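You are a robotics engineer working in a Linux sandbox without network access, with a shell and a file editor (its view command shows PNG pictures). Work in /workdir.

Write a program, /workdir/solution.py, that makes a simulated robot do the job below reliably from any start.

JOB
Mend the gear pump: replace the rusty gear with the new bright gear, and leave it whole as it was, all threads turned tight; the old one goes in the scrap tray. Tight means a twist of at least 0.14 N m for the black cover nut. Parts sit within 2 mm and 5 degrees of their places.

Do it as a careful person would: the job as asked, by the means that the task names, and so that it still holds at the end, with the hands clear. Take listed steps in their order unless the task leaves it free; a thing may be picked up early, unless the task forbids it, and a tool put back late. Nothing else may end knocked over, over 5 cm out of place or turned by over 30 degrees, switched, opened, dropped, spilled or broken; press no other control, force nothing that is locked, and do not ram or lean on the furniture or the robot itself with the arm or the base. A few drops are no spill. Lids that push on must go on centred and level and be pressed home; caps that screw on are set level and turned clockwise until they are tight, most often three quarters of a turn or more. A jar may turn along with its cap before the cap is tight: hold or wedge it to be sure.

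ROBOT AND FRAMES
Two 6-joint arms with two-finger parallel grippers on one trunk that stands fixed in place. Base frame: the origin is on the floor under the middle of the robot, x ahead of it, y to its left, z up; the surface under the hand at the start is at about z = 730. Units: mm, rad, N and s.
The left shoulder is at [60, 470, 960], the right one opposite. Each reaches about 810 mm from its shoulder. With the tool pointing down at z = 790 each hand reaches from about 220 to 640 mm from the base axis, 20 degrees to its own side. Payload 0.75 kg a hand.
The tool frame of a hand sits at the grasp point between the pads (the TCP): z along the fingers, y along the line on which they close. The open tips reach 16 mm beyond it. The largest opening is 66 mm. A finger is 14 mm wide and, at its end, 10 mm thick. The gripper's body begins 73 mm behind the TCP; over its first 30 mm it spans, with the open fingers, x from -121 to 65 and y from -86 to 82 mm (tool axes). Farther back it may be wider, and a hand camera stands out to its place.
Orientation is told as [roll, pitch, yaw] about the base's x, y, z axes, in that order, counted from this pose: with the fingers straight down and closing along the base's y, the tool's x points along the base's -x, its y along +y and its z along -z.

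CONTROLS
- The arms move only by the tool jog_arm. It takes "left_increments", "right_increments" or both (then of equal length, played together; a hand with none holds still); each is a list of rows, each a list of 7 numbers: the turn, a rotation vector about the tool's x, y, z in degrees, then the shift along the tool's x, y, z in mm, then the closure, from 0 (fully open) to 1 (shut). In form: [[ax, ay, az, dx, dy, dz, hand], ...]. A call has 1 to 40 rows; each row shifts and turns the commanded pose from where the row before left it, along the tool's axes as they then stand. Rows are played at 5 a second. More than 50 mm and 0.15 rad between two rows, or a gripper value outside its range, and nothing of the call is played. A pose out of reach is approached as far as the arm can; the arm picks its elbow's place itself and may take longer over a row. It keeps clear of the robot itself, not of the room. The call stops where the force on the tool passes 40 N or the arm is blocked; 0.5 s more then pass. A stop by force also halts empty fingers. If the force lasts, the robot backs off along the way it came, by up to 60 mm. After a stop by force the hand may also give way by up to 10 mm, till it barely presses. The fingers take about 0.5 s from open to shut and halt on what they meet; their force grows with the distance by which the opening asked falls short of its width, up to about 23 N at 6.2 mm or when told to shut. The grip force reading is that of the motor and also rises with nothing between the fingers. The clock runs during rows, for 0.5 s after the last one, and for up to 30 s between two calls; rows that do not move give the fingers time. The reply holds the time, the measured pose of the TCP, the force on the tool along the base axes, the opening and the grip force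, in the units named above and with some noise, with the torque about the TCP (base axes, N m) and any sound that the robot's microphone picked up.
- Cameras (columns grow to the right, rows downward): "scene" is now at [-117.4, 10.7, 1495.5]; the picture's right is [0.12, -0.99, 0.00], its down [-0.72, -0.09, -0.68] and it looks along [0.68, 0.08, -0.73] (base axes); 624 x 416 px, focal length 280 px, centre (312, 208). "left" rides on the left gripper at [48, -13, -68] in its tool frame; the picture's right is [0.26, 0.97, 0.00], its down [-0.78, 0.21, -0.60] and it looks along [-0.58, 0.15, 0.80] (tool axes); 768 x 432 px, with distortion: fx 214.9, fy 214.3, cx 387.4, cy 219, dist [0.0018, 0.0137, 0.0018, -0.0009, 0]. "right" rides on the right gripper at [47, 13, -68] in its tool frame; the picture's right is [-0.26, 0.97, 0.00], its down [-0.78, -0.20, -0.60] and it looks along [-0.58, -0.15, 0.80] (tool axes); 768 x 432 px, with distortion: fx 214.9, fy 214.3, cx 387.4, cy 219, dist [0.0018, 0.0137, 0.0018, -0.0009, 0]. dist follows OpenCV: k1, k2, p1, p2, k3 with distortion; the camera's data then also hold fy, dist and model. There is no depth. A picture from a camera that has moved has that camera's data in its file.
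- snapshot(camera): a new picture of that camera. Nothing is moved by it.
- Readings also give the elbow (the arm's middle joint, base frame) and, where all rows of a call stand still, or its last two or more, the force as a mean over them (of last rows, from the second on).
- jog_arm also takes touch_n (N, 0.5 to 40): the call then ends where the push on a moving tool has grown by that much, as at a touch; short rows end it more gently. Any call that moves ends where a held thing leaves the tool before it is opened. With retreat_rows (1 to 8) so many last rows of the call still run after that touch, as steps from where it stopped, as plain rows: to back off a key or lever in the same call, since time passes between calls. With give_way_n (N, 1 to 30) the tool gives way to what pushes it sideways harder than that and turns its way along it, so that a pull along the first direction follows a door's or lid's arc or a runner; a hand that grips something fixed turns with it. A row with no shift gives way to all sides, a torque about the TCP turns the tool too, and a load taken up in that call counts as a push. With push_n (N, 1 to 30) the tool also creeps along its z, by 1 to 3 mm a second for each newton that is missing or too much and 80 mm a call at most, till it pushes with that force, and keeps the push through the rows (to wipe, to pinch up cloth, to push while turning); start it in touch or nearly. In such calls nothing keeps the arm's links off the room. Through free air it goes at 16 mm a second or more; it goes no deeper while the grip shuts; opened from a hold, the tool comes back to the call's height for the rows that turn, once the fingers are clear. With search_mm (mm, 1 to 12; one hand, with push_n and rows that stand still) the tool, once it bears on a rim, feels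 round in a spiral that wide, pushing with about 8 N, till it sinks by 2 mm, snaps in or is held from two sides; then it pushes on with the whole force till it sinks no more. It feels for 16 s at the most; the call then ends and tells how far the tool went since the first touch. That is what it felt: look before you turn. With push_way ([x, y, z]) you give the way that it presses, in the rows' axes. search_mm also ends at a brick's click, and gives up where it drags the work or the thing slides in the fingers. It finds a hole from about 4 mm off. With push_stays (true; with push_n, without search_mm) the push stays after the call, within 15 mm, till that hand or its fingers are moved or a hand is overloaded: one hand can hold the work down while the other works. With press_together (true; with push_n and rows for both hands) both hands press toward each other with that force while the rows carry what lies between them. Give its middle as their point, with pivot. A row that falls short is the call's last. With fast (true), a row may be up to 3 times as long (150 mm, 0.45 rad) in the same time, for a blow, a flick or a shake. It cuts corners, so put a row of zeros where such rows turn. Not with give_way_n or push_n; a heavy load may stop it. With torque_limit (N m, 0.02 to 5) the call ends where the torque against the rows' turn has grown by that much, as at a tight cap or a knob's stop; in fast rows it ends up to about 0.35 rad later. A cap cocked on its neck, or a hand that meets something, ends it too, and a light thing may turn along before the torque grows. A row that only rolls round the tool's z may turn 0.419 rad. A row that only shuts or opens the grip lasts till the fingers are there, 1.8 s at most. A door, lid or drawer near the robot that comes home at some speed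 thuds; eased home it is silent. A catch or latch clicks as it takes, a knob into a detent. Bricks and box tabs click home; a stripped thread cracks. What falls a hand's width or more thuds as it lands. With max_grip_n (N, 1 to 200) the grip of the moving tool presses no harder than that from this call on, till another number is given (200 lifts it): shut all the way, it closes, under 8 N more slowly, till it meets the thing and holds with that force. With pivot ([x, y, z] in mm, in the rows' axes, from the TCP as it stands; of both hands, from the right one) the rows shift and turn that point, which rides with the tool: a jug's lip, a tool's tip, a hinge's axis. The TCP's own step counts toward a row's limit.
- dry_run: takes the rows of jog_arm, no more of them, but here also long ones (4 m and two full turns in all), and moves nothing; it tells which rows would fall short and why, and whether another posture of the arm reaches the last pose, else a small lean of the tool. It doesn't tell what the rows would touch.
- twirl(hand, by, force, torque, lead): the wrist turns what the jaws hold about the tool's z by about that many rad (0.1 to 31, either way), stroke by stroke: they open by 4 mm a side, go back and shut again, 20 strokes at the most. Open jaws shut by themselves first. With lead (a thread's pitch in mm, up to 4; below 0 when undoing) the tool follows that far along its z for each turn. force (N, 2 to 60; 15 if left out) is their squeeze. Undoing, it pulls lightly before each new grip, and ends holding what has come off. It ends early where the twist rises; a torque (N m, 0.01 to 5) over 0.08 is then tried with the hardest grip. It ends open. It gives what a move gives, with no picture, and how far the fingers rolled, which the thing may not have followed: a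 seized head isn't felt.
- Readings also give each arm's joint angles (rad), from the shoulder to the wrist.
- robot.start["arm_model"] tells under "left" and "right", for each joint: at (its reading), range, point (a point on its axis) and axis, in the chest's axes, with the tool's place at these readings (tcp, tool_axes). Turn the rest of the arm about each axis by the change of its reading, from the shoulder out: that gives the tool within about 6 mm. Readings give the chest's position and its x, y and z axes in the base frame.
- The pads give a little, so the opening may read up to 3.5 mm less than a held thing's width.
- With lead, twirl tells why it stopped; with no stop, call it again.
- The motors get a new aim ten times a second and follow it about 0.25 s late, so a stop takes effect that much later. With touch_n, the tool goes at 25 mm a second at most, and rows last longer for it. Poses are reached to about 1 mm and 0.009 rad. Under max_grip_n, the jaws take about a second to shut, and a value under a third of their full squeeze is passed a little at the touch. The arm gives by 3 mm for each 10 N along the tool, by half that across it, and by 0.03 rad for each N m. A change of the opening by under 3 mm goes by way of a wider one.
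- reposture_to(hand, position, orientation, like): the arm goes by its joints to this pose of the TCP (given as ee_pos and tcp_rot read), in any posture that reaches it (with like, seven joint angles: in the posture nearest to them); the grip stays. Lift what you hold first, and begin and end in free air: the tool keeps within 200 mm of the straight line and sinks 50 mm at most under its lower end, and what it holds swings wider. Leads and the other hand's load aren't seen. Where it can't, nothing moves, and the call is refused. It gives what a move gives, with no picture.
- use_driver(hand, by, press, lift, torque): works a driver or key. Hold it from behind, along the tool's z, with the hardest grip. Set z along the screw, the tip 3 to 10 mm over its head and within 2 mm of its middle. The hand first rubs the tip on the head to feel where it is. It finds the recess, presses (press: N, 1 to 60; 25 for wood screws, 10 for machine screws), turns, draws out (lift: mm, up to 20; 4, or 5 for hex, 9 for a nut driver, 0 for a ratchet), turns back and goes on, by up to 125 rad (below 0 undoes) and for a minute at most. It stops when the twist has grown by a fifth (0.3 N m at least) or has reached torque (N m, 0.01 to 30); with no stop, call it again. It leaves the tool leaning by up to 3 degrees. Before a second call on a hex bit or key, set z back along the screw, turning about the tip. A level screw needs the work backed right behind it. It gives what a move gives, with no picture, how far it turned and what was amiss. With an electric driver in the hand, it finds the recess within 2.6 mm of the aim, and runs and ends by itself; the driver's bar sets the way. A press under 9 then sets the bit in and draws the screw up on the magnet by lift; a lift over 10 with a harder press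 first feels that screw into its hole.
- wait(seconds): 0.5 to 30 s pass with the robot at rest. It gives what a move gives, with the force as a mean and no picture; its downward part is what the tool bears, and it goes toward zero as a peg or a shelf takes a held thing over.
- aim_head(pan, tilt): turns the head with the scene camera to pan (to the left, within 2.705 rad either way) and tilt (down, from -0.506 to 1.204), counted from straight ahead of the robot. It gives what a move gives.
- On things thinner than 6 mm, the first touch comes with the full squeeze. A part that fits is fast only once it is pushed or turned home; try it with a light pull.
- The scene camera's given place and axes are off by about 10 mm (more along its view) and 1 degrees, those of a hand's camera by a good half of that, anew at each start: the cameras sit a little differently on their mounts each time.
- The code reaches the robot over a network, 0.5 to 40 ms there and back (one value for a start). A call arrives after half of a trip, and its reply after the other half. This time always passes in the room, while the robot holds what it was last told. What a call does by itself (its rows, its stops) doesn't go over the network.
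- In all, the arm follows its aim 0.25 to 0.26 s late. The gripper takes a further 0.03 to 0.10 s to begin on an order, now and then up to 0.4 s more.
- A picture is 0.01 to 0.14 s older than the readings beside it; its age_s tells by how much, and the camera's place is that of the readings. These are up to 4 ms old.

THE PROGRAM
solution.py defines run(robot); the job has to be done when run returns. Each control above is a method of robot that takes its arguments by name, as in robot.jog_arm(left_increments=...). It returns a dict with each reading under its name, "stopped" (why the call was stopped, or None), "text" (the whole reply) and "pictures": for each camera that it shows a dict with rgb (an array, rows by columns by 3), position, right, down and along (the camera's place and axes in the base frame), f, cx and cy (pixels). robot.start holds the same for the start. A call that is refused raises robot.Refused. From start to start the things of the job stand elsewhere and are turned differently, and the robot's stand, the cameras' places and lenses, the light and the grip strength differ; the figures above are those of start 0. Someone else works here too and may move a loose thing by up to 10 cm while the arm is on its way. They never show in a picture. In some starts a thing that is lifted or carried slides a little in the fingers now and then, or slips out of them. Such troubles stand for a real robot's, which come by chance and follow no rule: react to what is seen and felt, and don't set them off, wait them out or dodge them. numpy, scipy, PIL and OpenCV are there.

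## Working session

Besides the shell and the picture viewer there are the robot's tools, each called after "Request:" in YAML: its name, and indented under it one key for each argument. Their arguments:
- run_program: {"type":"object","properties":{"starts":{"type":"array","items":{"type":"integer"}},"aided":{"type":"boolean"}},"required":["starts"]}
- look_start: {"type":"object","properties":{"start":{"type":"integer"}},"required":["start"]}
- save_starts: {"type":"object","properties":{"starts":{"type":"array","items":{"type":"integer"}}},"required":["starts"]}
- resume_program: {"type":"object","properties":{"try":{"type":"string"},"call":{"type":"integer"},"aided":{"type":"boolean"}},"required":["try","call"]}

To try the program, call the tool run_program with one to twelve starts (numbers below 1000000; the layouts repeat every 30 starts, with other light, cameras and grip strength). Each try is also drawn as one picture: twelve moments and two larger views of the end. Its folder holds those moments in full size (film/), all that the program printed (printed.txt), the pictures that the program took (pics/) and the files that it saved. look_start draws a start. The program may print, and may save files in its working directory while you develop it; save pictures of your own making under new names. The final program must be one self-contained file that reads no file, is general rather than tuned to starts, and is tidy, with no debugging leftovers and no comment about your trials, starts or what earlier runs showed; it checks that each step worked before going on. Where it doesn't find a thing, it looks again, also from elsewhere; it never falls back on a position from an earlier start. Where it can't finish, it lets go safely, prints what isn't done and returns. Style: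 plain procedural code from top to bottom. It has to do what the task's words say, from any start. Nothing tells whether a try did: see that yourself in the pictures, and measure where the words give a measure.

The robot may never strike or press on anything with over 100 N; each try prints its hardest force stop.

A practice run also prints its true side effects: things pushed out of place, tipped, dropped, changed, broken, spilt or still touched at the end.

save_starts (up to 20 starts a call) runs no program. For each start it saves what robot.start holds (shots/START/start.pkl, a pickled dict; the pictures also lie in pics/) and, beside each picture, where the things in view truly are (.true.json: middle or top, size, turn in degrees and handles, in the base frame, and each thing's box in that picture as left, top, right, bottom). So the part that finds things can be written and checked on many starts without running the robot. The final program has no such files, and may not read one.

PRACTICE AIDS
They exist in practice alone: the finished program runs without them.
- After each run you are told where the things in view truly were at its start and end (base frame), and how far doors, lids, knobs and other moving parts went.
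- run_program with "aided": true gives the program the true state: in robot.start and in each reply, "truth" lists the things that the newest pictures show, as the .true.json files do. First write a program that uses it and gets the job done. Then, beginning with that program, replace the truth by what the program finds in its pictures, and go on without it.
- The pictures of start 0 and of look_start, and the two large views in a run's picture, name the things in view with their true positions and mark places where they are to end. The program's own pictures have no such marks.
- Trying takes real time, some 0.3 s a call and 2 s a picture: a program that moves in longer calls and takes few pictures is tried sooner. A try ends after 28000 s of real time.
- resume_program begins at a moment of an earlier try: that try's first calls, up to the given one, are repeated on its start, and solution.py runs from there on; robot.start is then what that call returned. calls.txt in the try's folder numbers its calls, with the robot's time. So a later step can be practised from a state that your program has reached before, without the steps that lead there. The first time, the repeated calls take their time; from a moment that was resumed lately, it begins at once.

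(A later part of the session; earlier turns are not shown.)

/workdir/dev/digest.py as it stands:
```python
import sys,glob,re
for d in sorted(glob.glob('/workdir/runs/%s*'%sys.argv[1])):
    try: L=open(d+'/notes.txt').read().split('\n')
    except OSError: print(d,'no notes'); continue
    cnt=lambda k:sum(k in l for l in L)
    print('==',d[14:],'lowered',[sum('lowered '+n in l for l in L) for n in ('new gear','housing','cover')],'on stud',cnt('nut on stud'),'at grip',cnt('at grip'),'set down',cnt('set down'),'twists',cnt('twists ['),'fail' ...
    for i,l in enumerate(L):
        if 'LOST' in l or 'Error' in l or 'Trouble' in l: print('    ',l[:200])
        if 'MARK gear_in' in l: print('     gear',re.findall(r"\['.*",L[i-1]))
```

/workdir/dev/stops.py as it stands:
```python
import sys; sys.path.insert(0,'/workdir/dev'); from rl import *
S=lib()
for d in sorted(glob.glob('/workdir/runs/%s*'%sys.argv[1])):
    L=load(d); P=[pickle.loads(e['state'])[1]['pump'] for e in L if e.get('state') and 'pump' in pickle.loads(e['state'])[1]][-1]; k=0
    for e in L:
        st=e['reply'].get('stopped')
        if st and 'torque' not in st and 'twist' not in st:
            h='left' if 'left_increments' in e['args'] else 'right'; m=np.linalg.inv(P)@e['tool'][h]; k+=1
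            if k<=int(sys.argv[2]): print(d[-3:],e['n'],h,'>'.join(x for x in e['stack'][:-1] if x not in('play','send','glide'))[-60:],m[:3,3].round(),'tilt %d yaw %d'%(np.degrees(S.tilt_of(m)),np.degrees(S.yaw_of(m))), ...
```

Request:
run_program:
  starts: [332,333,334,335,336,337,338,339,363,364,369,399]
  aided: true

```text
start 332: the program ran to its end; ended at 1449 s after 928 calls; force stops 0; side effects: none; picture: runs/042_start332/film.png
truly, at the start (base frame, mm): bright gear middle [444.0, -81.0, 764.0], turned -92.0 degrees; blue gear housing middle [425.0, 70.0, 792.0], turned -90.0 degrees; gold pump cover middle [425.0, 70.0, 814.0], turned -90.0 degrees; black cover nut middle [425.0, 116.0, 827.0], turned -90.0 degrees; black cover nut middle [407.0, 27.0, 827.0], turned -90.0 degrees; black cover nut middle [442.0, 27.0, 827.0], turned -90.0 degrees; scrap tray top [309.0, -153.0, 734.0], turned -101.0 degrees; yellow nut driver middle [495.0, 230.0, 804.0], turned -90.0 degrees; scrap tray middle [309.0, -153.0, 744.0], turned -101.0 degrees; gear carton middle [444.0, -81.0, 740.0], turned -92.0 degrees; forged piston middle [315.0, -341.0, 791.0], turned -90.0 degrees; gear pump leaflet middle [660.0, -3.0, 863.0], turned -87.0 degrees; black guide plate middle [293.0, 478.0, 764.0], turned -90.0 degrees; red pin button middle [315.0, -447.0, 747.0], turned 90.0 degrees; rocker stud middle [285.0, 538.0, 761.0], turned 90.0 degrees
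truly, at the end (base frame, mm): blue gear housing middle [425.0, 70.0, 792.0], turned -90.0 degrees; gold pump cover middle [425.0, 70.0, 814.0], turned -90.0 degrees; black cover nut middle [425.0, 116.0, 827.0], turned 121.0 degrees; black cover nut middle [407.0, 27.0, 827.0], turned 132.0 degrees; black cover nut middle [442.0, 27.0, 827.0], turned 117.0 degrees; rusty gear middle [308.0, -153.0, 748.0], turned -55.0 degrees; scrap tray top [309.0, -153.0, 734.0], turned -101.0 degrees; forged piston middle [315.0, -341.0, 791.0], turned -90.0 degrees; black guide plate middle [293.0, 478.0, 764.0], turned -90.0 degrees; red pin button middle [315.0, -447.0, 747.0], turned 90.0 degrees; steel wrist pin middle [315.0, -495.0, 769.0], turned 90.0 degrees; rocker stud middle [285.0, 538.0, 761.0], turned 90.0 degrees; rocker stud middle [285.0, 574.0, 761.0], turned 90.0 degrees; scrap tray middle [309.0, -153.0, 744.0], turned -101.0 degrees; silver spring retainer middle [285.0, 615.0, 758.0], turned 90.0 degrees; yellow nut driver middle [495.0, 230.0, 804.0], turned -90.0 degrees
The first nut stands 0.26 N m, as read at the wrist.
The second nut stands 0.26 N m, as read at the wrist.
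The third nut stands 0.26 N m, as read at the wrist.
The pump is mended.
calls 928 cpu 100

start 333: the program ran to its end; ended at 1358 s after 884 calls; force stops 0; side effects: none; picture: runs/042_start333/film.png
truly, at the start (base frame, mm): bright gear middle [553.0, 39.0, 764.0], turned -68.0 degrees; blue gear housing middle [475.0, 170.0, 792.0], turned -90.0 degrees; gold pump cover middle [475.0, 170.0, 814.0], turned -90.0 degrees; black cover nut middle [475.0, 216.0, 827.0], turned -90.0 degrees; black cover nut middle [457.0, 127.0, 827.0], turned -90.0 degrees; black cover nut middle [492.0, 127.0, 827.0], turned -90.0 degrees; scrap tray top [410.0, -31.0, 734.0], turned 121.0 degrees; forged piston middle [365.0, -241.0, 791.0], turned -90.0 degrees; scrap tray middle [410.0, -31.0, 744.0], turned 121.0 degrees; yellow nut driver middle [545.0, 330.0, 804.0], turned -90.0 degrees; gear carton middle [553.0, 39.0, 740.0], turned -68.0 degrees; red pin button middle [365.0, -347.0, 747.0], turned 90.0 degrees; steel wrist pin middle [365.0, -395.0, 769.0], turned 90.0 degrees; black guide plate middle [343.0, 578.0, 764.0], turned -90.0 degrees
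truly, at the end (base frame, mm): blue gear housing middle [475.0, 170.0, 792.0], turned -90.0 degrees; gold pump cover middle [476.0, 170.0, 814.0], turned -90.0 degrees; black cover nut middle [475.0, 216.0, 827.0], turned 131.0 degrees; black cover nut middle [457.0, 127.0, 827.0], turned 137.0 degrees; black cover nut middle [492.0, 127.0, 827.0], turned 138.0 degrees; rusty gear middle [414.0, -27.0, 748.0], turned 17.0 degrees; scrap tray top [410.0, -31.0, 734.0], turned 121.0 degrees; steel wrist pin middle [365.0, -395.0, 769.0], turned 90.0 degrees; forged piston middle [365.0, -241.0, 791.0], turned -90.0 degrees; red pin button middle [365.0, -347.0, 747.0], turned 90.0 degrees; black guide plate middle [343.0, 578.0, 764.0], turned -90.0 degrees; yellow nut driver middle [545.0, 330.0, 804.0], turned -90.0 degrees; rocker stud middle [335.0, 638.0, 761.0], turned 90.0 degrees; rocker stud middle [335.0, 674.0, 761.0], turned 90.0 degrees; bushed connecting rod middle [365.0, -602.0, 742.0], turned -90.0 degrees; silver spring retainer middle [335.0, 715.0, 758.0], turned 90.0 degrees
The first nut stands 0.27 N m, as read at the wrist.
The second nut stands 0.28 N m, as read at the wrist.
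The third nut stands 0.28 N m, as read at the wrist.
The pump is mended.
calls 884 cpu 130

start 334: the program ran to its end; ended at 1491 s after 940 calls; force stops 0; side effects: none; picture: runs/042_start334/film.png
truly, at the start (base frame, mm): bright gear middle [417.0, -73.0, 764.0], turned -78.0 degrees; blue gear housing middle [475.0, 120.0, 792.0], turned -90.0 degrees; gold pump cover middle [475.0, 120.0, 814.0], turned -90.0 degrees; black cover nut middle [475.0, 166.0, 827.0], turned -90.0 degrees; black cover nut middle [457.0, 77.0, 827.0], turned -90.0 degrees; scrap tray top [575.0, -168.0, 734.0], turned -12.0 degrees; gear carton middle [417.0, -73.0, 740.0], turned -78.0 degrees; forged piston middle [365.0, -291.0, 791.0], turned -90.0 degrees; yellow nut driver middle [545.0, 280.0, 804.0], turned -90.0 degrees; scrap tray middle [575.0, -168.0, 744.0], turned -12.0 degrees; red pin button middle [365.0, -397.0, 747.0], turned 90.0 degrees; black guide plate middle [343.0, 528.0, 764.0], turned -90.0 degrees; steel wrist pin middle [365.0, -445.0, 769.0], turned 90.0 degrees
truly, at the end (base frame, mm): blue gear housing middle [475.0, 120.0, 792.0], turned -90.0 degrees; gold pump cover middle [475.0, 121.0, 814.0], turned -90.0 degrees; black cover nut middle [475.0, 166.0, 827.0], turned 142.0 degrees; black cover nut middle [458.0, 77.0, 827.0], turned 138.0 degrees; black cover nut middle [492.0, 77.0, 827.0], turned 137.0 degrees; rusty gear middle [577.0, -166.0, 748.0], turned -79.0 degrees; scrap tray top [577.0, -167.0, 734.0], turned -12.0 degrees; forged piston middle [365.0, -291.0, 791.0], turned -90.0 degrees; steel wrist pin middle [365.0, -445.0, 769.0], turned 90.0 degrees; red pin button middle [365.0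, -397.0, 747.0], turned 90.0 degrees; black guide plate middle [343.0, 528.0, 764.0], turned -90.0 degrees; rocker stud middle [335.0, 588.0, 761.0], turned 90.0 degrees; rocker stud middle [335.0, 624.0, 761.0], turned 90.0 degrees; yellow nut driver middle [545.0, 280.0, 804.0], turned -90.0 degrees; silver spring retainer middle [335.0, 665.0, 758.0], turned 90.0 degrees; gear carton middle [417.0, -73.0, 740.0], turned -78.0 degrees
The first nut stands 0.30 N m, as read at the wrist.
The second nut stands 0.28 N m, as read at the wrist.
The third nut stands 0.26 N m, as read at the wrist.
The pump is mended.
calls 940 cpu 155

start 335: the program ran to its end; ended at 1447 s after 939 calls; force stops 0; side effects: none; picture: runs/042_start335/film.png
truly, at the start (base frame, mm): bright gear middle [441.0, -162.0, 764.0], turned -68.0 degrees; blue gear housing middle [425.0, 70.0, 792.0], turned -90.0 degrees; gold pump cover middle [425.0, 70.0, 814.0], turned -90.0 degrees; black cover nut middle [425.0, 116.0, 827.0], turned -90.0 degrees; black cover nut middle [407.0, 27.0, 827.0], turned -90.0 degrees; scrap tray top [266.0, -137.0, 734.0], turned -71.0 degrees; yellow nut driver middle [495.0, 230.0, 804.0], turned -90.0 degrees; scrap tray middle [266.0, -137.0, 744.0], turned -71.0 degrees; gear carton middle [441.0, -162.0, 740.0], turned -68.0 degrees; forged piston middle [315.0, -341.0, 791.0], turned -90.0 degrees; black guide plate middle [293.0, 478.0, 764.0], turned -90.0 degrees
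truly, at the end (base frame, mm): blue gear housing middle [425.0, 70.0, 792.0], turned -90.0 degrees; gold pump cover middle [425.0, 70.0, 814.0], turned -90.0 degrees; black cover nut middle [425.0, 116.0, 827.0], turned 133.0 degrees; black cover nut middle [408.0, 27.0, 827.0], turned 130.0 degrees; black cover nut middle [443.0, 27.0, 827.0], turned 99.0 degrees; rusty gear middle [264.0, -131.0, 748.0], turned 16.0 degrees; scrap tray top [266.0, -137.0, 734.0], turned -71.0 degrees; forged piston middle [315.0, -341.0, 791.0], turned -90.0 degrees; black guide plate middle [293.0, 478.0, 764.0], turned -90.0 degrees; red pin button middle [315.0, -447.0, 747.0], turned 90.0 degrees; steel wrist pin middle [315.0, -495.0, 769.0], turned 90.0 degrees; rocker stud middle [285.0, 538.0, 761.0], turned 90.0 degrees; rocker stud middle [285.0, 574.0, 761.0], turned 90.0 degrees; scrap tray middle [266.0, -137.0, 744.0], turned -71.0 degrees; yellow nut driver middle [495.0, 230.0, 804.0], turned -90.0 degrees; silver spring retainer middle [285.0, 615.0, 758.0], turned 90.0 degrees
The first nut stands 0.26 N m, as read at the wrist.
The second nut stands 0.26 N m, as read at the wrist.
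The third nut stands 0.27 N m, as read at the wrist.
The pump is mended.
calls 939 cpu 128

start 336: the program ran to its end; ended at 1442 s after 929 calls; force stops 0; side effects: none; picture: runs/042_start336/film.png
truly, at the start (base frame, mm): bright gear middle [475.0, -93.0, 764.0], turned -56.0 degrees; blue gear housing middle [425.0, 71.0, 792.0], turned -90.0 degrees; gold pump cover middle [425.0, 71.0, 814.0], turned -90.0 degrees; black cover nut middle [425.0, 116.0, 827.0], turned -90.0 degrees; black cover nut middle [407.0, 27.0, 827.0], turned -90.0 degrees; black cover nut middle [442.0, 27.0, 827.0], turned -90.0 degrees; scrap tray top [273.0, -126.0, 734.0], turned -94.0 degrees; yellow nut driver middle [495.0, 230.0, 804.0], turned -90.0 degrees; scrap tray middle [273.0, -126.0, 744.0], turned -94.0 degrees; gear carton middle [475.0, -93.0, 740.0], turned -56.0 degrees; forged piston middle [315.0, -341.0, 791.0], turned -90.0 degrees; black guide plate middle [293.0, 478.0, 764.0], turned -90.0 degrees; gear pump leaflet middle [666.0, 48.0, 863.0], turned -91.0 degrees; red pin button middle [315.0, -447.0, 747.0], turned 90.0 degrees; rocker stud middle [285.0, 538.0, 761.0], turned 90.0 degrees
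truly, at the end (base frame, mm): blue gear housing middle [425.0, 70.0, 792.0], turned -90.0 degrees; gold pump cover middle [424.0, 70.0, 814.0], turned -90.0 degrees; black cover nut middle [425.0, 116.0, 827.0], turned 136.0 degrees; black cover nut middle [407.0, 27.0, 827.0], turned 132.0 degrees; black cover nut middle [442.0, 27.0, 827.0], turned 134.0 degrees; rusty gear middle [272.0, -125.0, 748.0], turned 12.0 degrees; scrap tray top [273.0, -125.0, 734.0], turned -94.0 degrees; forged piston middle [315.0, -341.0, 791.0], turned -90.0 degrees; black guide plate middle [293.0, 478.0, 764.0], turned -90.0 degrees; red pin button middle [315.0, -447.0, 747.0], turned 90.0 degrees; steel wrist pin middle [315.0, -495.0, 769.0], turned 90.0 degrees; rocker stud middle [285.0, 538.0, 761.0], turned 90.0 degrees; rocker stud middle [285.0, 574.0, 761.0], turned 90.0 degrees; scrap tray middle [273.0, -125.0, 744.0], turned -94.0 degrees; silver spring retainer middle [285.0, 615.0, 758.0], turned 90.0 degrees; yellow nut driver middle [495.0, 230.0, 804.0], turned -90.0 degrees
The first nut stands 0.27 N m, as read at the wrist.
The second nut stands 0.28 N m, as read at the wrist.
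The third nut stands 0.21 N m, as read at the wrist.
The pump is mended.
calls 929 cpu 152

start 337: the program ran to its end; ended at 1522 s after 1037 calls; force stops 0; side effects: none; picture: runs/042_start337/film.png
truly, at the start (base frame, mm): bright gear middle [521.0, -64.0, 764.0], turned -84.0 degrees; blue gear housing middle [425.0, 70.0, 792.0], turned -90.0 degrees; gold pump cover middle [425.0, 70.0, 814.0], turned -90.0 degrees; black cover nut middle [425.0, 116.0, 827.0], turned -90.0 degrees; black cover nut middle [407.0, 27.0, 827.0], turned -90.0 degrees; scrap tray top [326.0, -78.0, 734.0], turned -105.0 degrees; scrap tray middle [326.0, -78.0, 744.0], turned -105.0 degrees; forged piston middle [315.0, -341.0, 791.0], turned -90.0 degrees; gear carton middle [521.0, -64.0, 740.0], turned -84.0 degrees; yellow nut driver middle [495.0, 230.0, 804.0], turned -90.0 degrees; red pin button middle [315.0, -447.0, 747.0], turned 90.0 degrees
truly, at the end (base frame, mm): blue gear housing middle [425.0, 70.0, 792.0], turned -90.0 degrees; gold pump cover middle [425.0, 70.0, 814.0], turned -90.0 degrees; black cover nut middle [425.0, 116.0, 827.0], turned 132.0 degrees; black cover nut middle [407.0, 27.0, 827.0], turned 129.0 degrees; black cover nut middle [442.0, 27.0, 827.0], turned 130.0 degrees; rusty gear middle [328.0, -74.0, 748.0], turned 6.0 degrees; scrap tray top [326.0, -78.0, 734.0], turned -105.0 degrees; forged piston middle [315.0, -341.0, 791.0], turned -90.0 degrees; black guide plate middle [293.0, 478.0, 764.0], turned -90.0 degrees; red pin button middle [315.0, -447.0, 747.0], turned 90.0 degrees; steel wrist pin middle [315.0, -495.0, 769.0], turned 90.0 degrees; rocker stud middle [285.0, 538.0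, 761.0], turned 90.0 degrees; rocker stud middle [285.0, 574.0, 761.0], turned 90.0 degrees; yellow nut driver middle [495.0, 230.0, 804.0], turned -90.0 degrees; silver spring retainer middle [285.0, 615.0, 758.0], turned 90.0 degrees; scrap tray middle [326.0, -78.0, 744.0], turned -105.0 degrees
The first nut stands 0.23 N m, as read at the wrist.
The second nut stands 0.25 N m, as read at the wrist.
The third nut stands 0.25 N m, as read at the wrist.
The pump is mended.
calls 1037 cpu 113

start 338: the program ran to its end; ended at 1364 s after 875 calls; force stops 0; side effects: none; picture: runs/042_start338/film.png
truly, at the start (base frame, mm): bright gear middle [441.0, -87.0, 764.0], turned -119.0 degrees; blue gear housing middle [425.0, 70.0, 792.0], turned -90.0 degrees; gold pump cover middle [425.0, 70.0, 814.0], turned -90.0 degrees; black cover nut middle [425.0, 116.0, 827.0], turned -90.0 degrees; black cover nut middle [407.0, 27.0, 827.0], turned -90.0 degrees; black cover nut middle [442.0, 27.0, 827.0], turned -90.0 degrees; scrap tray top [302.0, -140.0, 734.0], turned -57.0 degrees; yellow nut driver middle [495.0, 230.0, 804.0], turned -90.0 degrees; scrap tray middle [302.0, -140.0, 744.0], turned -57.0 degrees; gear carton middle [441.0, -87.0, 740.0], turned -119.0 degrees; forged piston middle [315.0, -341.0, 791.0], turned -90.0 degrees; black guide plate middle [293.0, 478.0, 764.0], turned -90.0 degrees; gear pump leaflet middle [659.0, 35.0, 863.0], turned -95.0 degrees; rocker stud middle [285.0, 538.0, 761.0], turned 90.0 degrees; rocker stud middle [285.0, 574.0, 761.0], turned 90.0 degrees
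truly, at the end (base frame, mm): blue gear housing middle [425.0, 70.0, 792.0], turned -90.0 degrees; gold pump cover middle [425.0, 71.0, 814.0], turned -90.0 degrees; black cover nut middle [425.0, 116.0, 827.0], turned 135.0 degrees; black cover nut middle [407.0, 27.0, 827.0], turned -23.0 degrees; black cover nut middle [442.0, 27.0, 827.0], turned 134.0 degrees; rusty gear middle [300.0, -135.0, 748.0], turned -101.0 degrees; scrap tray top [302.0, -140.0, 734.0], turned -57.0 degrees; forged piston middle [315.0, -341.0, 791.0], turned -90.0 degrees; black guide plate middle [293.0, 478.0, 764.0], turned -90.0 degrees; red pin button middle [315.0, -447.0, 747.0], turned 90.0 degrees; steel wrist pin middle [315.0, -495.0, 769.0], turned 90.0 degrees; rocker stud middle [285.0, 538.0, 761.0], turned 90.0 degrees; rocker stud middle [285.0, 574.0, 761.0], turned 90.0 degrees; scrap tray middle [302.0, -140.0, 744.0], turned -57.0 degrees; silver spring retainer middle [285.0, 615.0, 758.0], turned 90.0 degrees; yellow nut driver middle [495.0, 230.0, 804.0], turned -90.0 degrees
The first nut stands 0.26 N m, as read at the wrist.
The second nut stands 0.27 N m, as read at the wrist.
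The third nut stands 0.28 N m, as read at the wrist.
The pump is mended.
calls 875 cpu 133

start 339: the program ran to its end; ended at 930 s after 604 calls; force stops 0; side effects: none; picture: runs/042_start339/film.png
truly, at the start (base frame, mm): bright gear middle [500.0, -128.0, 764.0], turned -77.0 degrees; blue gear housing middle [475.0, 71.0, 792.0], turned -90.0 degrees; gold pump cover middle [475.0, 71.0, 814.0], turned -90.0 degrees; black cover nut middle [475.0, 116.0, 827.0], turned -90.0 degrees; black cover nut middle [457.0, 27.0, 827.0], turned -90.0 degrees; black cover nut middle [492.0, 27.0, 827.0], turned -90.0 degrees; scrap tray top [312.0, -56.0, 734.0], turned -96.0 degrees; scrap tray middle [312.0, -56.0, 744.0], turned -96.0 degrees; forged piston middle [365.0, -341.0, 791.0], turned -90.0 degrees; gear carton middle [500.0, -128.0, 740.0], turned -77.0 degrees; yellow nut driver middle [545.0, 230.0, 804.0], turned -90.0 degrees; red pin button middle [365.0, -447.0, 747.0], turned 90.0 degrees
truly, at the end (base frame, mm): bright gear middle [277.0, 48.0, 744.0], turned 178.0 degrees; blue gear housing middle [475.0, 71.0, 792.0], turned -90.0 degrees; gold pump cover middle [475.0, 71.0, 814.0], turned -90.0 degrees; black cover nut middle [457.0, 27.0, 834.0], turned 176.0 degrees; black cover nut middle [492.0, 27.0, 827.0], turned -90.0 degrees; scrap tray top [312.0, -56.0, 734.0], turned -96.0 degrees; forged piston middle [365.0, -341.0, 791.0], turned -90.0 degrees; black guide plate middle [343.0, 478.0, 764.0], turned -90.0 degrees; red pin button middle [365.0, -447.0, 747.0], turned 90.0 degrees; steel wrist pin middle [365.0, -495.0, 769.0], turned 90.0 degrees; rocker stud middle [335.0, 538.0,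 761.0], turned 90.0 degrees; rocker stud middle [335.0, 574.0, 761.0], turned 90.0 degrees; silver spring retainer middle [335.0, 615.0, 758.0], turned 90.0 degrees; yellow nut driver middle [545.0, 230.0, 804.0], turned -90.0 degrees; scrap tray middle [312.0, -56.0, 744.0], turned -96.0 degrees; gear carton middle [500.0, -129.0, 740.0], turned -77.0 degrees
Stopped: the second nut could not be picked up.
Not done: open the pump, see the rusty gear into the tray, fit the new gear, fit the housing, fit the cover, tighten the first nut, tighten the second nut, tighten the third nut.
calls 604 cpu 141

start 363: the program ran to its end; ended at 1393 s after 880 calls; force stops 0; side effects: none; picture: runs/042_start363/film.png
truly, at the start (base frame, mm): bright gear middle [553.0, 39.0, 764.0], turned -68.0 degrees; blue gear housing middle [475.0, 171.0, 792.0], turned -90.0 degrees; gold pump cover middle [475.0, 171.0, 814.0], turned -90.0 degrees; black cover nut middle [475.0, 216.0, 827.0], turned -90.0 degrees; scrap tray top [410.0, -31.0, 734.0], turned 121.0 degrees; scrap tray middle [410.0, -31.0, 744.0], turned 121.0 degrees; forged piston middle [365.0, -241.0, 791.0], turned -90.0 degrees; gear carton middle [553.0, 39.0, 740.0], turned -68.0 degrees; yellow nut driver middle [545.0, 330.0, 804.0], turned -90.0 degrees; red pin button middle [365.0, -347.0, 747.0], turned 90.0 degrees; black guide plate middle [343.0, 578.0, 764.0], turned -90.0 degrees; steel wrist pin middle [365.0, -395.0, 769.0], turned 90.0 degrees; rocker stud middle [335.0, 638.0, 761.0], turned 90.0 degrees
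truly, at the end (base frame, mm): blue gear housing middle [475.0, 171.0, 792.0], turned -90.0 degrees; gold pump cover middle [475.0, 171.0, 814.0], turned -90.0 degrees; black cover nut middle [475.0, 216.0, 827.0], turned 146.0 degrees; black cover nut middle [457.0, 127.0, 827.0], turned 141.0 degrees; black cover nut middle [492.0, 127.0, 827.0], turned 138.0 degrees; rusty gear middle [408.0, -31.0, 748.0], turned 14.0 degrees; scrap tray top [410.0, -32.0, 734.0], turned 121.0 degrees; steel wrist pin middle [365.0, -395.0, 769.0], turned 90.0 degrees; forged piston middle [365.0, -241.0, 791.0], turned -90.0 degrees; red pin button middle [365.0, -347.0, 747.0], turned 90.0 degrees; black guide plate middle [343.0, 578.0, 764.0], turned -90.0 degrees; yellow nut driver middle [545.0, 330.0, 804.0], turned -90.0 degrees; rocker stud middle [335.0, 638.0, 761.0], turned 90.0 degrees; rocker stud middle [335.0, 674.0, 761.0], turned 90.0 degrees; bushed connecting rod middle [365.0, -602.0, 742.0], turned -90.0 degrees; scrap tray middle [410.0, -32.0, 744.0], turned 121.0 degrees
The first nut stands 0.27 N m, as read at the wrist.
The second nut stands 0.29 N m, as read at the wrist.
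The third nut stands 0.32 N m, as read at the wrist.
The pump is mended.
calls 880 cpu 170

start 364: the program ran to its end; ended at 1723 s after 1036 calls; force stops 0; side effects: none; picture: runs/042_start364/film.png
truly, at the start (base frame, mm): bright gear middle [417.0, -73.0, 764.0], turned -78.0 degrees; blue gear housing middle [475.0, 120.0, 792.0], turned -90.0 degrees; gold pump cover middle [475.0, 120.0, 814.0], turned -90.0 degrees; black cover nut middle [475.0, 166.0, 827.0], turned -90.0 degrees; black cover nut middle [457.0, 77.0, 827.0], turned -90.0 degrees; scrap tray top [575.0, -168.0, 734.0], turned -12.0 degrees; gear carton middle [417.0, -73.0, 740.0], turned -78.0 degrees; yellow nut driver middle [545.0, 280.0, 804.0], turned -90.0 degrees; forged piston middle [365.0, -291.0, 791.0], turned -90.0 degrees; scrap tray middle [575.0, -168.0, 744.0], turned -12.0 degrees; black guide plate middle [343.0, 528.0, 764.0], turned -90.0 degrees; red pin button middle [365.0, -397.0, 747.0], turned 90.0 degrees
truly, at the end (base frame, mm): blue gear housing middle [476.0, 120.0, 792.0], turned -90.0 degrees; gold pump cover middle [474.0, 120.0, 814.0], turned -90.0 degrees; black cover nut middle [475.0, 166.0, 827.0], turned 129.0 degrees; black cover nut middle [458.0, 77.0, 827.0], turned 140.0 degrees; black cover nut middle [492.0, 77.0, 827.0], turned 137.0 degrees; rusty gear middle [574.0, -168.0, 748.0], turned 45.0 degrees; scrap tray top [575.0, -168.0, 734.0], turned -12.0 degrees; forged piston middle [365.0, -291.0, 791.0], turned -90.0 degrees; steel wrist pin middle [365.0, -445.0, 769.0], turned 90.0 degrees; red pin button middle [365.0, -397.0, 747.0], turned 90.0 degrees; black guide plate middle [343.0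, 528.0, 764.0], turned -90.0 degrees; rocker stud middle [335.0, 588.0, 761.0], turned 90.0 degrees; yellow nut driver middle [545.0, 280.0, 804.0], turned -90.0 degrees; gear carton middle [417.0, -73.0, 740.0], turned -78.0 degrees; bushed connecting rod middle [365.0, -652.0, 742.0], turned -90.0 degrees; scrap tray middle [575.0, -168.0, 744.0], turned -12.0 degrees
The first nut stands 0.26 N m, as read at the wrist.
The second nut stands 0.27 N m, as read at the wrist.
The third nut stands 0.29 N m, as read at the wrist.
The pump is mended.
calls 1036 cpu 278

start 369: the program ran to its end; ended at 1564 s after 988 calls; force stops 0; side effects: none; picture: runs/042_start369/film.png
truly, at the start (base frame, mm): bright gear middle [500.0, -129.0, 764.0], turned -77.0 degrees; blue gear housing middle [475.0, 70.0, 792.0], turned -90.0 degrees; gold pump cover middle [475.0, 70.0, 814.0], turned -90.0 degrees; black cover nut middle [475.0, 116.0, 827.0], turned -90.0 degrees; black cover nut middle [457.0, 27.0, 827.0], turned -90.0 degrees; black cover nut middle [492.0, 27.0, 827.0], turned -90.0 degrees; scrap tray top [312.0, -56.0, 734.0], turned -96.0 degrees; yellow nut driver middle [545.0, 230.0, 804.0], turned -90.0 degrees; scrap tray middle [312.0, -56.0, 744.0], turned -96.0 degrees; black guide plate middle [343.0, 478.0, 764.0], turned -90.0 degrees; gear carton middle [500.0, -129.0, 740.0], turned -77.0 degrees; forged piston middle [365.0, -341.0, 791.0], turned -90.0 degrees; rocker stud middle [335.0, 538.0, 761.0], turned 90.0 degrees; rocker stud middle [335.0, 574.0, 761.0], turned 90.0 degrees; silver spring retainer middle [335.0, 615.0, 758.0], turned 90.0 degrees
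truly, at the end (base frame, mm): blue gear housing middle [475.0, 70.0, 792.0], turned -90.0 degrees; gold pump cover middle [475.0, 70.0, 814.0], turned -90.0 degrees; black cover nut middle [475.0, 116.0, 827.0], turned 138.0 degrees; black cover nut middle [457.0, 27.0, 827.0], turned -48.0 degrees; black cover nut middle [492.0, 27.0, 827.0], turned 133.0 degrees; rusty gear middle [312.0, -56.0, 748.0], turned -28.0 degrees; scrap tray top [312.0, -56.0, 734.0], turned -96.0 degrees; forged piston middle [365.0, -341.0, 791.0], turned -90.0 degrees; black guide plate middle [343.0, 478.0, 764.0], turned -90.0 degrees; red pin button middle [365.0, -447.0, 747.0], turned 90.0 degrees; steel wrist pin middle [365.0, -495.0, 769.0], turned 90.0 degrees; rocker stud middle [335.0, 538.0, 761.0], turned 90.0 degrees; rocker stud middle [335.0, 574.0, 761.0], turned 90.0 degrees; silver spring retainer middle [335.0, 615.0, 758.0], turned 90.0 degrees; yellow nut driver middle [545.0, 230.0, 804.0], turned -90.0 degrees; scrap tray middle [312.0, -56.0, 744.0], turned -96.0 degrees
The first nut stands 0.26 N m, as read at the wrist.
The second nut stands 0.27 N m, as read at the wrist.
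The third nut stands 0.26 N m, as read at the wrist.
The pump is mended.
calls 988 cpu 176

start 399: the program ran to its end; ended at 1719 s after 1147 calls; force stops 1, the hardest at 40 N; side effects: none; picture: runs/042_start399/film.png
truly, at the start (base frame, mm): bright gear middle [500.0, -129.0, 764.0], turned -77.0 degrees; blue gear housing middle [475.0, 70.0, 792.0], turned -90.0 degrees; gold pump cover middle [475.0, 70.0, 814.0], turned -90.0 degrees; black cover nut middle [457.0, 27.0, 827.0], turned -90.0 degrees; scrap tray top [312.0, -56.0, 734.0], turned -96.0 degrees; yellow nut driver middle [545.0, 230.0, 804.0], turned -90.0 degrees; scrap tray middle [312.0, -56.0, 744.0], turned -96.0 degrees; black guide plate middle [343.0, 478.0, 764.0], turned -90.0 degrees; forged piston middle [365.0, -341.0, 791.0], turned -90.0 degrees; gear carton middle [500.0, -129.0, 740.0], turned -77.0 degrees; rocker stud middle [335.0, 538.0, 761.0], turned 90.0 degrees; rocker stud middle [335.0, 574.0, 761.0], turned 90.0 degrees
truly, at the end (base frame, mm): blue gear housing middle [475.0, 70.0, 792.0], turned -90.0 degrees; gold pump cover middle [475.0, 70.0, 814.0], turned -90.0 degrees; black cover nut middle [475.0, 116.0, 827.0], turned 136.0 degrees; black cover nut middle [457.0, 27.0, 827.0], turned -169.0 degrees; black cover nut middle [492.0, 27.0, 827.0], turned -56.0 degrees; rusty gear middle [312.0, -58.0, 748.0], turned -10.0 degrees; scrap tray top [312.0, -56.0, 734.0], turned -96.0 degrees; forged piston middle [365.0, -341.0, 791.0], turned -90.0 degrees; black guide plate middle [343.0, 478.0, 764.0], turned -90.0 degrees; red pin button middle [365.0, -447.0, 747.0], turned 90.0 degrees; steel wrist pin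 middle [365.0, -495.0, 769.0], turned 90.0 degrees; rocker stud middle [335.0, 538.0, 761.0], turned 90.0 degrees; rocker stud middle [335.0, 574.0, 761.0], turned 90.0 degrees; silver spring retainer middle [335.0, 615.0, 758.0], turned 90.0 degrees; yellow nut driver middle [545.0, 230.0, 804.0], turned -90.0 degrees; scrap tray middle [312.0, -56.0, 744.0], turned -96.0 degrees
The first nut stands 0.28 N m, as read at the wrist.
The second nut stands 0.28 N m, as read at the wrist.
The third nut stands 0.29 N m, as read at the wrist.
The pump is mended.
calls 1147 cpu 163
```

```bash
cd /workdir && cp /tmp/final_040.py solution.py; python dev/digest.py 042 | grep -v "  gear"; python dev/stops.py 042 4; awk -F: '$1>=190 && $1<=420' runs/042_start339/notes.txt | grep -v "seen \[" | cut -c1-200 | head -70
```

```text
== 042_start332 lowered [1, 1, 1] on stud 3 at grip 11 set down 8 twists 6 fail 0 regrip 5 blind 0 noload 0
== 042_start333 lowered [1, 1, 1] on stud 3 at grip 10 set down 8 twists 6 fail 0 regrip 0 blind 0 noload 0
== 042_start334 lowered [1, 1, 1] on stud 4 at grip 11 set down 8 twists 6 fail 0 regrip 0 blind 0 noload 0
== 042_start335 lowered [1, 1, 1] on stud 3 at grip 11 set down 8 twists 6 fail 0 regrip 5 blind 0 noload 0
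     416: LOST housing [-123.41   82.92    0.93   -0.09   -0.52   -0.28] ['[-126, 85, -33] y2 t0']
== 042_start336 lowered [1, 1, 1] on stud 3 at grip 11 set down 7 twists 7 fail 0 regrip 1 blind 0 noload 0
     403: LOST housing [  0.    -3.97  94.67   0.19  -0.61 -90.06] ['[0, -1, 15] y-90 t0']
== 042_start337 lowered [7, 1, 1] on stud 8 at grip 10 set down 8 twists 6 fail 0 regrip 4 blind 0 noload 8
== 042_start338 lowered [1, 1, 1] on stud 3 at grip 10 set down 7 twists 6 fail 0 regrip 1 blind 0 noload 0
== 042_start339 lowered [0, 0, 0] on stud 0 at grip 16 set down 2 twists 0 fail 0 regrip 4 blind 8 noload 8
     242: LOST second nut [-18.68 -42.31  79.52  -1.59   0.44 116.34] ['[-18, -44, 57] y-153 t0', '[17, -44, 50] y-90 t0']
     264: LOST second nut [-18.62 -35.5  102.27  -3.79  -6.39 -64.4 ] ['[-18, -44, 57] y-156 t0', '[17, -44, 50] y-90 t0']
     285: LOST second nut [-16.96 -41.71  91.85  -4.47  -6.57 -69.9 ] ['[-18, -44, 57] y-160 t0', '[17, -44, 50] y-90 t0']
     308: LOST second nut [-17.3  -43.4   92.82  -4.22  -6.81 -70.3 ] ['[-18, -44, 57] y-161 t0', '[17, -44, 50] y-90 t0']
     330: LOST second nut [-15.75 -44.74  92.29  -4.48  -6.72 -70.68] ['[-18, -44, 57] y-160 t0', '[17, -44, 50] y-90 t0']
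     355: LOST second nut [-27.19 -10.65 103.59  -3.51  -5.69 -62.09] ['[-18, -44, 57] y-159 t0']
     377: LOST second nut [-17.49 -40.57  91.34  -4.38  -6.71 -69.71] ['[-18, -44, 57] y-160 t0', '[17, -44, 50] y-90 t0']
     407: LOST second nut [-24.85  -3.4  102.4   -2.9   -5.53 -61.58] ['[-18, -44, 57] y-157 t0']
     431: LOST second nut [-15.53 -42.47 104.15  -4.38  -6.54 -68.79] ['[-18, -44, 57] y-160 t0', '[17, -44, 50] y-90 t0']
     455: LOST second nut [-18.05 -38.44 105.26  -4.11  -5.85 -68.76] ['[-18, -44, 57] y-159 t0', '[17, -44, 50] y-90 t0']
     480: LOST second nut [-19.99 -34.96 108.55  -3.98  -6.32 -67.13] ['[-18, -44, 57] y-160 t0', '[17, -44, 50] y-90 t0']
     502: LOST second nut [-17.19 -40.65  90.    -4.11  -6.39 -75.87] ['[-18, -44, 57] y-164 t0', '[17, -44, 50] y-90 t0']
     525: LOST second nut [-25.76  -7.56  99.5   -3.81  -5.66 -66.38] []
     551: LOST second nut [-26.09   0.43  95.39  -3.57  -5.29 -62.35] []
     577: LOST second nut [-15.88 -41.89  91.68  -5.62  -7.05 -93.01] ['[-18, -44, 57] y177 t0', '[17, -44, 50] y-90 t0']
     600: LOST second nut [-16.   -33.33 104.48  -5.24  -5.48 -92.23] ['[-18, -44, 57] y176 t0', '[17, -44, 50] y-90 t0']
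         raise Trouble('the %s could not be picked up' % name)
     <run_path>.Trouble: the second nut could not be picked up
== 042_start363 lowered [1, 1, 1] on stud 3 at grip 10 set down 8 twists 6 fail 0 regrip 0 blind 0 noload 0
== 042_start364 lowered [1, 1, 1] on stud 3 at grip 12 set down 9 twists 6 fail 0 regrip 5 blind 19 noload 0
     77: LOST new gear [-201.81 -180.72    5.18   -0.88    0.15   27.82] ['[-126, -195, -28] y-83 t90']
== 042_start369 lowered [1, 1, 1] on stud 3 at grip 12 set down 9 twists 6 fail 0 regrip 6 blind 2 noload 0
     474: LOST old gear [  2.27 -18.52  79.64   0.2   -1.56 -90.07] ['[0, -16, 15] y-68 t0']
== 042_start399 lowered [2, 1, 1] on stud 11 at grip 11 set down 8 twists 6 fail 1 regrip 6 blind 0 noload 1
335 415 left park>set_down>arrives>travel [-123.   83.    1.] tilt 0 yaw 0 [0.3, -0.7, 1.0] stopped in row 21 (left hand): the held 
336 402 left park>get_hold>pick_up>rise [ 0. -4. 95.] tilt 0 yaw -90 [0.3, -0.3, 0.3] stopped in row 16 (left hand): the held 
339 241 left job>mend>unscrew>rise [-19. -42.  80.] tilt 1 yaw 116 [6.1, -6.9, 1.3] stopped in row 4 (left hand): the held t
339 263 left bring_near>set_down>arrives>travel [-19. -36. 102.] tilt 7 yaw -64 [-9.3, 9.3, -2.1] stopped in row 3 (left hand): the held t
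339 284 left get_hold>bring_near>pick_up>rise [-17. -42.  92.] tilt 7 yaw -69 [5.8, -5.6, 2.3] stopped in row 6 (left hand): the held t
339 307 left bring_near>set_down>arrives>travel [-17. -43.  93.] tilt 7 yaw -70 [3.8, -3.4, 0.9] stopped in row 1 (left hand): the held t
364 76 right bring_near>set_down>arrives>travel [-202. -181.    5.] tilt 0 yaw 27 [-0.6, -1.7, -2.8] stopped in row 9 (right hand): the held 
369 473 left mend>get_hold>pick_up>rise [  2. -19.  80.] tilt 1 yaw -90 [4.9, -5.0, 2.1] stopped in row 11 (left hand): the held 
399 885 left succeeds>fit_nut>start_nut>rise [ 16. -42.  69.] tilt 8 yaw 179 [-3.3, 3.3, -1.7] stopped in row 3 (left hand): the force 
195: regrip [1.6  0.2  3.79]
198: turned 595.88 12.4 [-17.6  -44.36  67.97  -2.05   0.57 116.79]
204: regrip [0.23 0.55 4.47]
207: turned 895.88 12.5 [-17.88 -44.07  66.52  -1.59   0.44 116.17]
211: turned 1195.88 12.2 [-17.37 -44.33  67.73  -1.75   0.62 116.23]
215: turned 1495.88 12.2 [-17.22 -44.48  68.61  -1.95   0.67 116.05]
221: regrip [-0.02 -0.09  3.25]
224: turned 1795.88 12.6 [-17.89 -44.05  69.19  -1.67   0.65 115.37]
232: regrip [ 0.34  0.7  -4.41]
236: turned 2095.88 12.2 [-18.1  -43.54  69.15  -1.62   0.58 115.77]
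242: LOST second nut [-18.68 -42.31  79.52  -1.59   0.44 116.34] ['[-18, -44, 57] y-153 t0', '[17, -44, 50] y-90 t0']
246: sight second nut [(0.83, array([-18.43, -43.96,  58.6 ]), 50, 0), (0.77, array([-18.4 , -43.94,  58.53]), -9, 0)] ['[-125, 248, -42] y31 t0', '[-18, -44, 57] y-153 t0', '[17, -44, 50] y-90 t0']
248: sight second nut [(1.0, array([-18.84, -44.07,  58.14]), -4, 0), (1.0, array([-18.94, -44.05,  58.53]), 0, 0)] ['[-125, 248, -42] y31 t0', '[-18, -44, 57] y-153 t0', '[17, -44, 50] y-90 t0']
250: sight second nut [(0.87, array([-17.49, -42.59,  57.5 ]), -6, 0), (0.8, array([-17.75, -42.22,  58.11]), 47, 0)] ['[-18, -44, 57] y-153 t0', '[17, -44, 50] y-90 t0']
257: at grip second nut [ 1.42 -1.83  1.58 -0.29 -0.42 -0.22] [-19.48 -39.59  68.34  -3.91  -5.57 -65.14]
260: load second nut 0.9 [ 0.68  0.21 -0.86] [-2.1   0.12 17.23]
262: load second nut 0.8 [0.24 0.22 0.25] [-4.01  0.02 24.83]
264: LOST second nut [-18.62 -35.5  102.27  -3.79  -6.39 -64.4 ] ['[-18, -44, 57] y-156 t0', '[17, -44, 50] y-90 t0']
268: sight second nut [(0.73, array([-19.02, -43.93,  58.24]), -12, 0), (0.73, array([-19.25, -44.  ,  58.39]), 48, 0)] ['[-125, 248, -42] y31 t0', '[-18, -44, 57] y-156 t0', '[17, -44, 50] y-90 t0']
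270: sight second nut [(0.97, array([-18.24, -44.15,  57.98]), -8, 0), (0.97, array([-18.29, -44.09,  58.12]), 51, 0)] ['[-125, 248, -42] y31 t0', '[-18, -44, 57] y-156 t0', '[17, -44, 50] y-90 t0']
272: sight second nut [(0.8, array([-18.02, -42.39,  57.06]), -12, 0), (0.8, array([-17.96, -42.53,  56.93]), 49, 0)] ['[-18, -44, 57] y-156 t0', '[17, -44, 50] y-90 t0']
280: at grip second nut [ 0.18  0.52  0.33  0.42 -0.25  0.01] [-18.58 -41.81  69.03  -4.74  -6.05 -70.18]
283: load second nut 0.9 [ 0.97 -0.02 -1.49] [-0.29  0.16 19.27]
285: LOST second nut [-16.96 -41.71  91.85  -4.47  -6.57 -69.9 ] ['[-18, -44, 57] y-160 t0', '[17, -44, 50] y-90 t0']
289: sight second nut [(0.77, array([-18.45, -43.74,  58.37]), -11, 0), (0.67, array([-18.71, -43.75,  58.6 ]), -13, 0)] ['[-125, 248, -42] y31 t0', '[-18, -44, 57] y-160 t0', '[17, -44, 50] y-90 t0']
291: sight second nut [(0.97, array([-18.7 , -44.09,  58.16]), -11, 0), (0.97, array([-18.72, -44.09,  58.21]), 46, 0)] ['[-125, 248, -42] y31 t0', '[-18, -44, 57] y-160 t0', '[17, -44, 50] y-90 t0']
293: sight second nut [(0.87, array([-16.81, -43.65,  57.1 ]), -11, 0), (0.87, array([-16.83, -43.63,  57.14]), 48, 0)] ['[-18, -44, 57] y-160 t0', '[17, -44, 50] y-90 t0']
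301: at grip second nut [-0.64 -0.11 -0.45 -0.02  0.22 -0.1 ] [-16.62 -42.29  69.97  -4.06  -6.16 -70.25]
304: load second nut 0.9 [ 0.52 -0.34 -0.63] [ 1.49  0.18 20.42]
306: load second nut 0.9 [ 0.41 -0.83 -0.11] [ 0.07  0.14 25.43]
308: LOST second nut [-17.3  -43.4   92.82  -4.22  -6.81 -70.3 ] ['[-18, -44, 57] y-161 t0', '[17, -44, 50] y-90 t0']
312: sight second nut [(0.87, array([-18.17, -44.13,  58.26]), -13, 0), (0.8, array([-18.32, -44.15,  58.33]), 47, 0)] ['[-125, 248, -42] y31 t0', '[-18, -44, 57] y-161 t0', '[17, -44, 50] y-90 t0']
314: sight second nut [(0.87, array([-17.65, -44.26,  58.  ]), -11, 0), (0.87, array([-17.68, -44.27,  58.04]), 48, 0)] ['[-125, 248, -42] y31 t0', '[-18, -44, 57] y-161 t0', '[17, -44, 50] y-90 t0']
316: sight second nut [(0.93, array([-17.7 , -43.16,  56.77]), -12, 0), (0.9, array([-17.73, -42.95,  56.91]), 46, 0)] ['[-18, -44, 57] y-161 t0', '[17, -44, 50] y-90 t0']
325: at grip second nut [ 0.2  -0.03  0.2  -0.06 -0.12  0.15] [-18.34 -41.89  68.98  -4.27  -5.83 -70.7 ]
328: load second nut 0.9 [ 0.54 -0.43 -0.37] [ 1.28  0.14 22.62]
330: LOST second nut [-15.75 -44.74  92.29  -4.48  -6.72 -70.68] ['[-18, -44, 57] y-160 t0', '[17, -44, 50] y-90 t0']
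334: sight second nut [(0.83, array([-18.21, -43.33,  58.44]), -12, 0), (0.73, array([-18.03, -43.12,  58.21]), -12, 0)] ['[-125, 248, -42] y31 t0', '[-18, -44, 57] y-160 t0', '[17, -44, 50] y-90 t0']
336: sight second nut [(0.9, array([-18.72, -44.  ,  58.22]), 50, 0), (0.9, array([-18.72, -43.99,  58.2 ]), 52, 0)] ['[-125, 248, -42] y31 t0', '[-18, -44, 57] y-160 t0', '[17, -44, 50] y-90 t0']
338: sight second nut [(0.9, array([-17.06, -43.87,  57.04]), -11, 0), (0.9, array([-17.08, -43.86,  57.06]), 49, 0)] ['[-18, -44, 57] y-160 t0', '[17, -44, 50] y-90 t0']
348: at grip second nut [ 0.62 -1.13  3.13 -0.23 -0.27  0.17] [-18.16 -41.52  66.33  -4.16  -5.63 -69.75]
351: load second nut 0.9 [ 0.22  0.02 -0.37] [-1.27  0.27 17.4 ]
353: load second nut 0.95 [ 0.49 -0.48 -0.48] [-2.72  0.11 23.67]
355: LOST second nut [-27.19 -10.65 103.59  -3.51  -5.69 -62.09] ['[-18, -44, 57] y-159 t0']
359: sight second nut [(0.8, array([-13.28, -44.1 ,  49.95]), 48, 0), (0.71, array([-19.6 , -43.13,  58.64]), 50, 0)] ['[-125, 248, -42] y31 t0', '[-18, -44, 57] y-159 t0', '[17, -44, 50] y-90 t0']
361: sight second nut [(0.93, array([-19.29, -44.11,  59.02]), 48, 0), (0.9, array([-15.64, -43.23,  50.3 ]), -8, 0)] ['[-125, 248, -42] y31 t0', '[-18, -44, 57] y-159 t0', '[17, -44, 50] y-90 t0']
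363: sight second nut [(0.73, array([-18.26, -41.12,  58.96]), 34, 0), (0.73, array([-18.02, -41.5 ,  58.28]), 41, 0)] ['[-18, -44, 57] y-159 t0', '[17, -44, 50] y-90 t0']
370: at grip second nut [-0.08  0.06 -0.03  0.16 -0.14  0.07] [-18.05 -40.15  70.62  -4.43  -5.97 -69.97]
373: load second nut 0.95 [ 0.71  0.15 -0.58] [-0.97  0.03 20.12]
375: load second nut 0.95 [ 0.52 -0.37 -0.14] [-2.65 -0.04 25.3 ]
377: LOST second nut [-17.49 -40.57  91.34  -4.38  -6.71 -69.71] ['[-18, -44, 57] y-160 t0', '[17, -44, 50] y-90 t0']
381: sight second nut [(0.8, array([-19.14, -44.64,  58.36]), 44, 0), (0.8, array([-19.02, -44.63,  58.22]), 46, 0)] ['[-125, 248, -42] y31 t0', '[-18, -44, 57] y-160 t0', '[17, -44, 50] y-90 t0']
383: sight second nut [(0.97, array([-15.14, -43.94,  49.45]), 50, 0), (0.93, array([-15.16, -43.91,  49.45]), -9, 0)] ['[-125, 248, -42] y31 t0', '[-18, -44, 57] y-160 t0', '[17, -44, 50] y-90 t0']
385: sight second nut [] ['[-18, -44, 57] y-160 t0', '[17, -44, 50] y-90 t0']
387: sight second nut [(0.9, array([-14.67, -43.61,  49.89]), 50, 0), (0.9, array([-18.53, -44.16,  58.91]), 47, 0)] ['[-125, 248, -42] y31 t0', '[-18, -44, 57] y-160 t0', '[17, -44, 50] y-90 t0']
389: sight second nut [(1.0, array([-14.76, -43.02,  50.3 ]), 50, 0), (0.93, array([-18.45, -43.59,  59.  ]), 47, 0)] ['[-125, 248, -42] y31 t0', '[-18, -44, 57] y-160 t0', '[17, -44, 50] y-90 t0']
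391: sight second nut [(0.87, array([-16.  , -46.2 ,  51.47]), 48, 0), (0.67, array([-16.08, -46.28,  51.41]), -6, 0)] ['[-18, -44, 57] y-160 t0', '[17, -44, 50] y-90 t0']
400: at grip second nut [-0.21 -0.86  3.34 -0.15 -0.17 -0.01] [-16.23 -44.09  60.55  -4.24  -5.72 -70.93]
403: load second nut None None None
405: load second nut 0.95 [ 0.61 -0.67 -0.46] [-1.16  0.21 19.56]
407: LOST second nut [-24.85  -3.4  102.4   -2.9   -5.53 -61.58] ['[-18, -44, 57] y-157 t0']
411: sight second nut [] ['[-125, 248, -42] y31 t0', '[-18, -44, 57] y-157 t0', '[17, -44, 50] y-90 t0']
413: sight second nut [(0.93, array([ -9.65, -46.77,  49.42]), 50, 0), (0.9, array([ -9.65, -46.82,  49.42]), -8, 0)] ['[-125, 248, -42] y31 t0', '[-18, -44, 57] y-157 t0', '[17, -44, 50] y-90 t0']
415: sight second nut [(0.97, array([-14.5 , -43.09,  49.93]), 53, 0), (0.97, array([-18.  , -43.82,  58.83]), -9, 0)] ['[-125, 248, -42] y31 t0', '[-18, -44, 57] y-157 t0', '[17, -44, 50] y-90 t0']
417: sight second nut [(0.7, array([-15.69, -46.47,  51.11]), 49, 0)] ['[-18, -44, 57] y-157 t0', '[17, -44, 50] y-90 t0']
```

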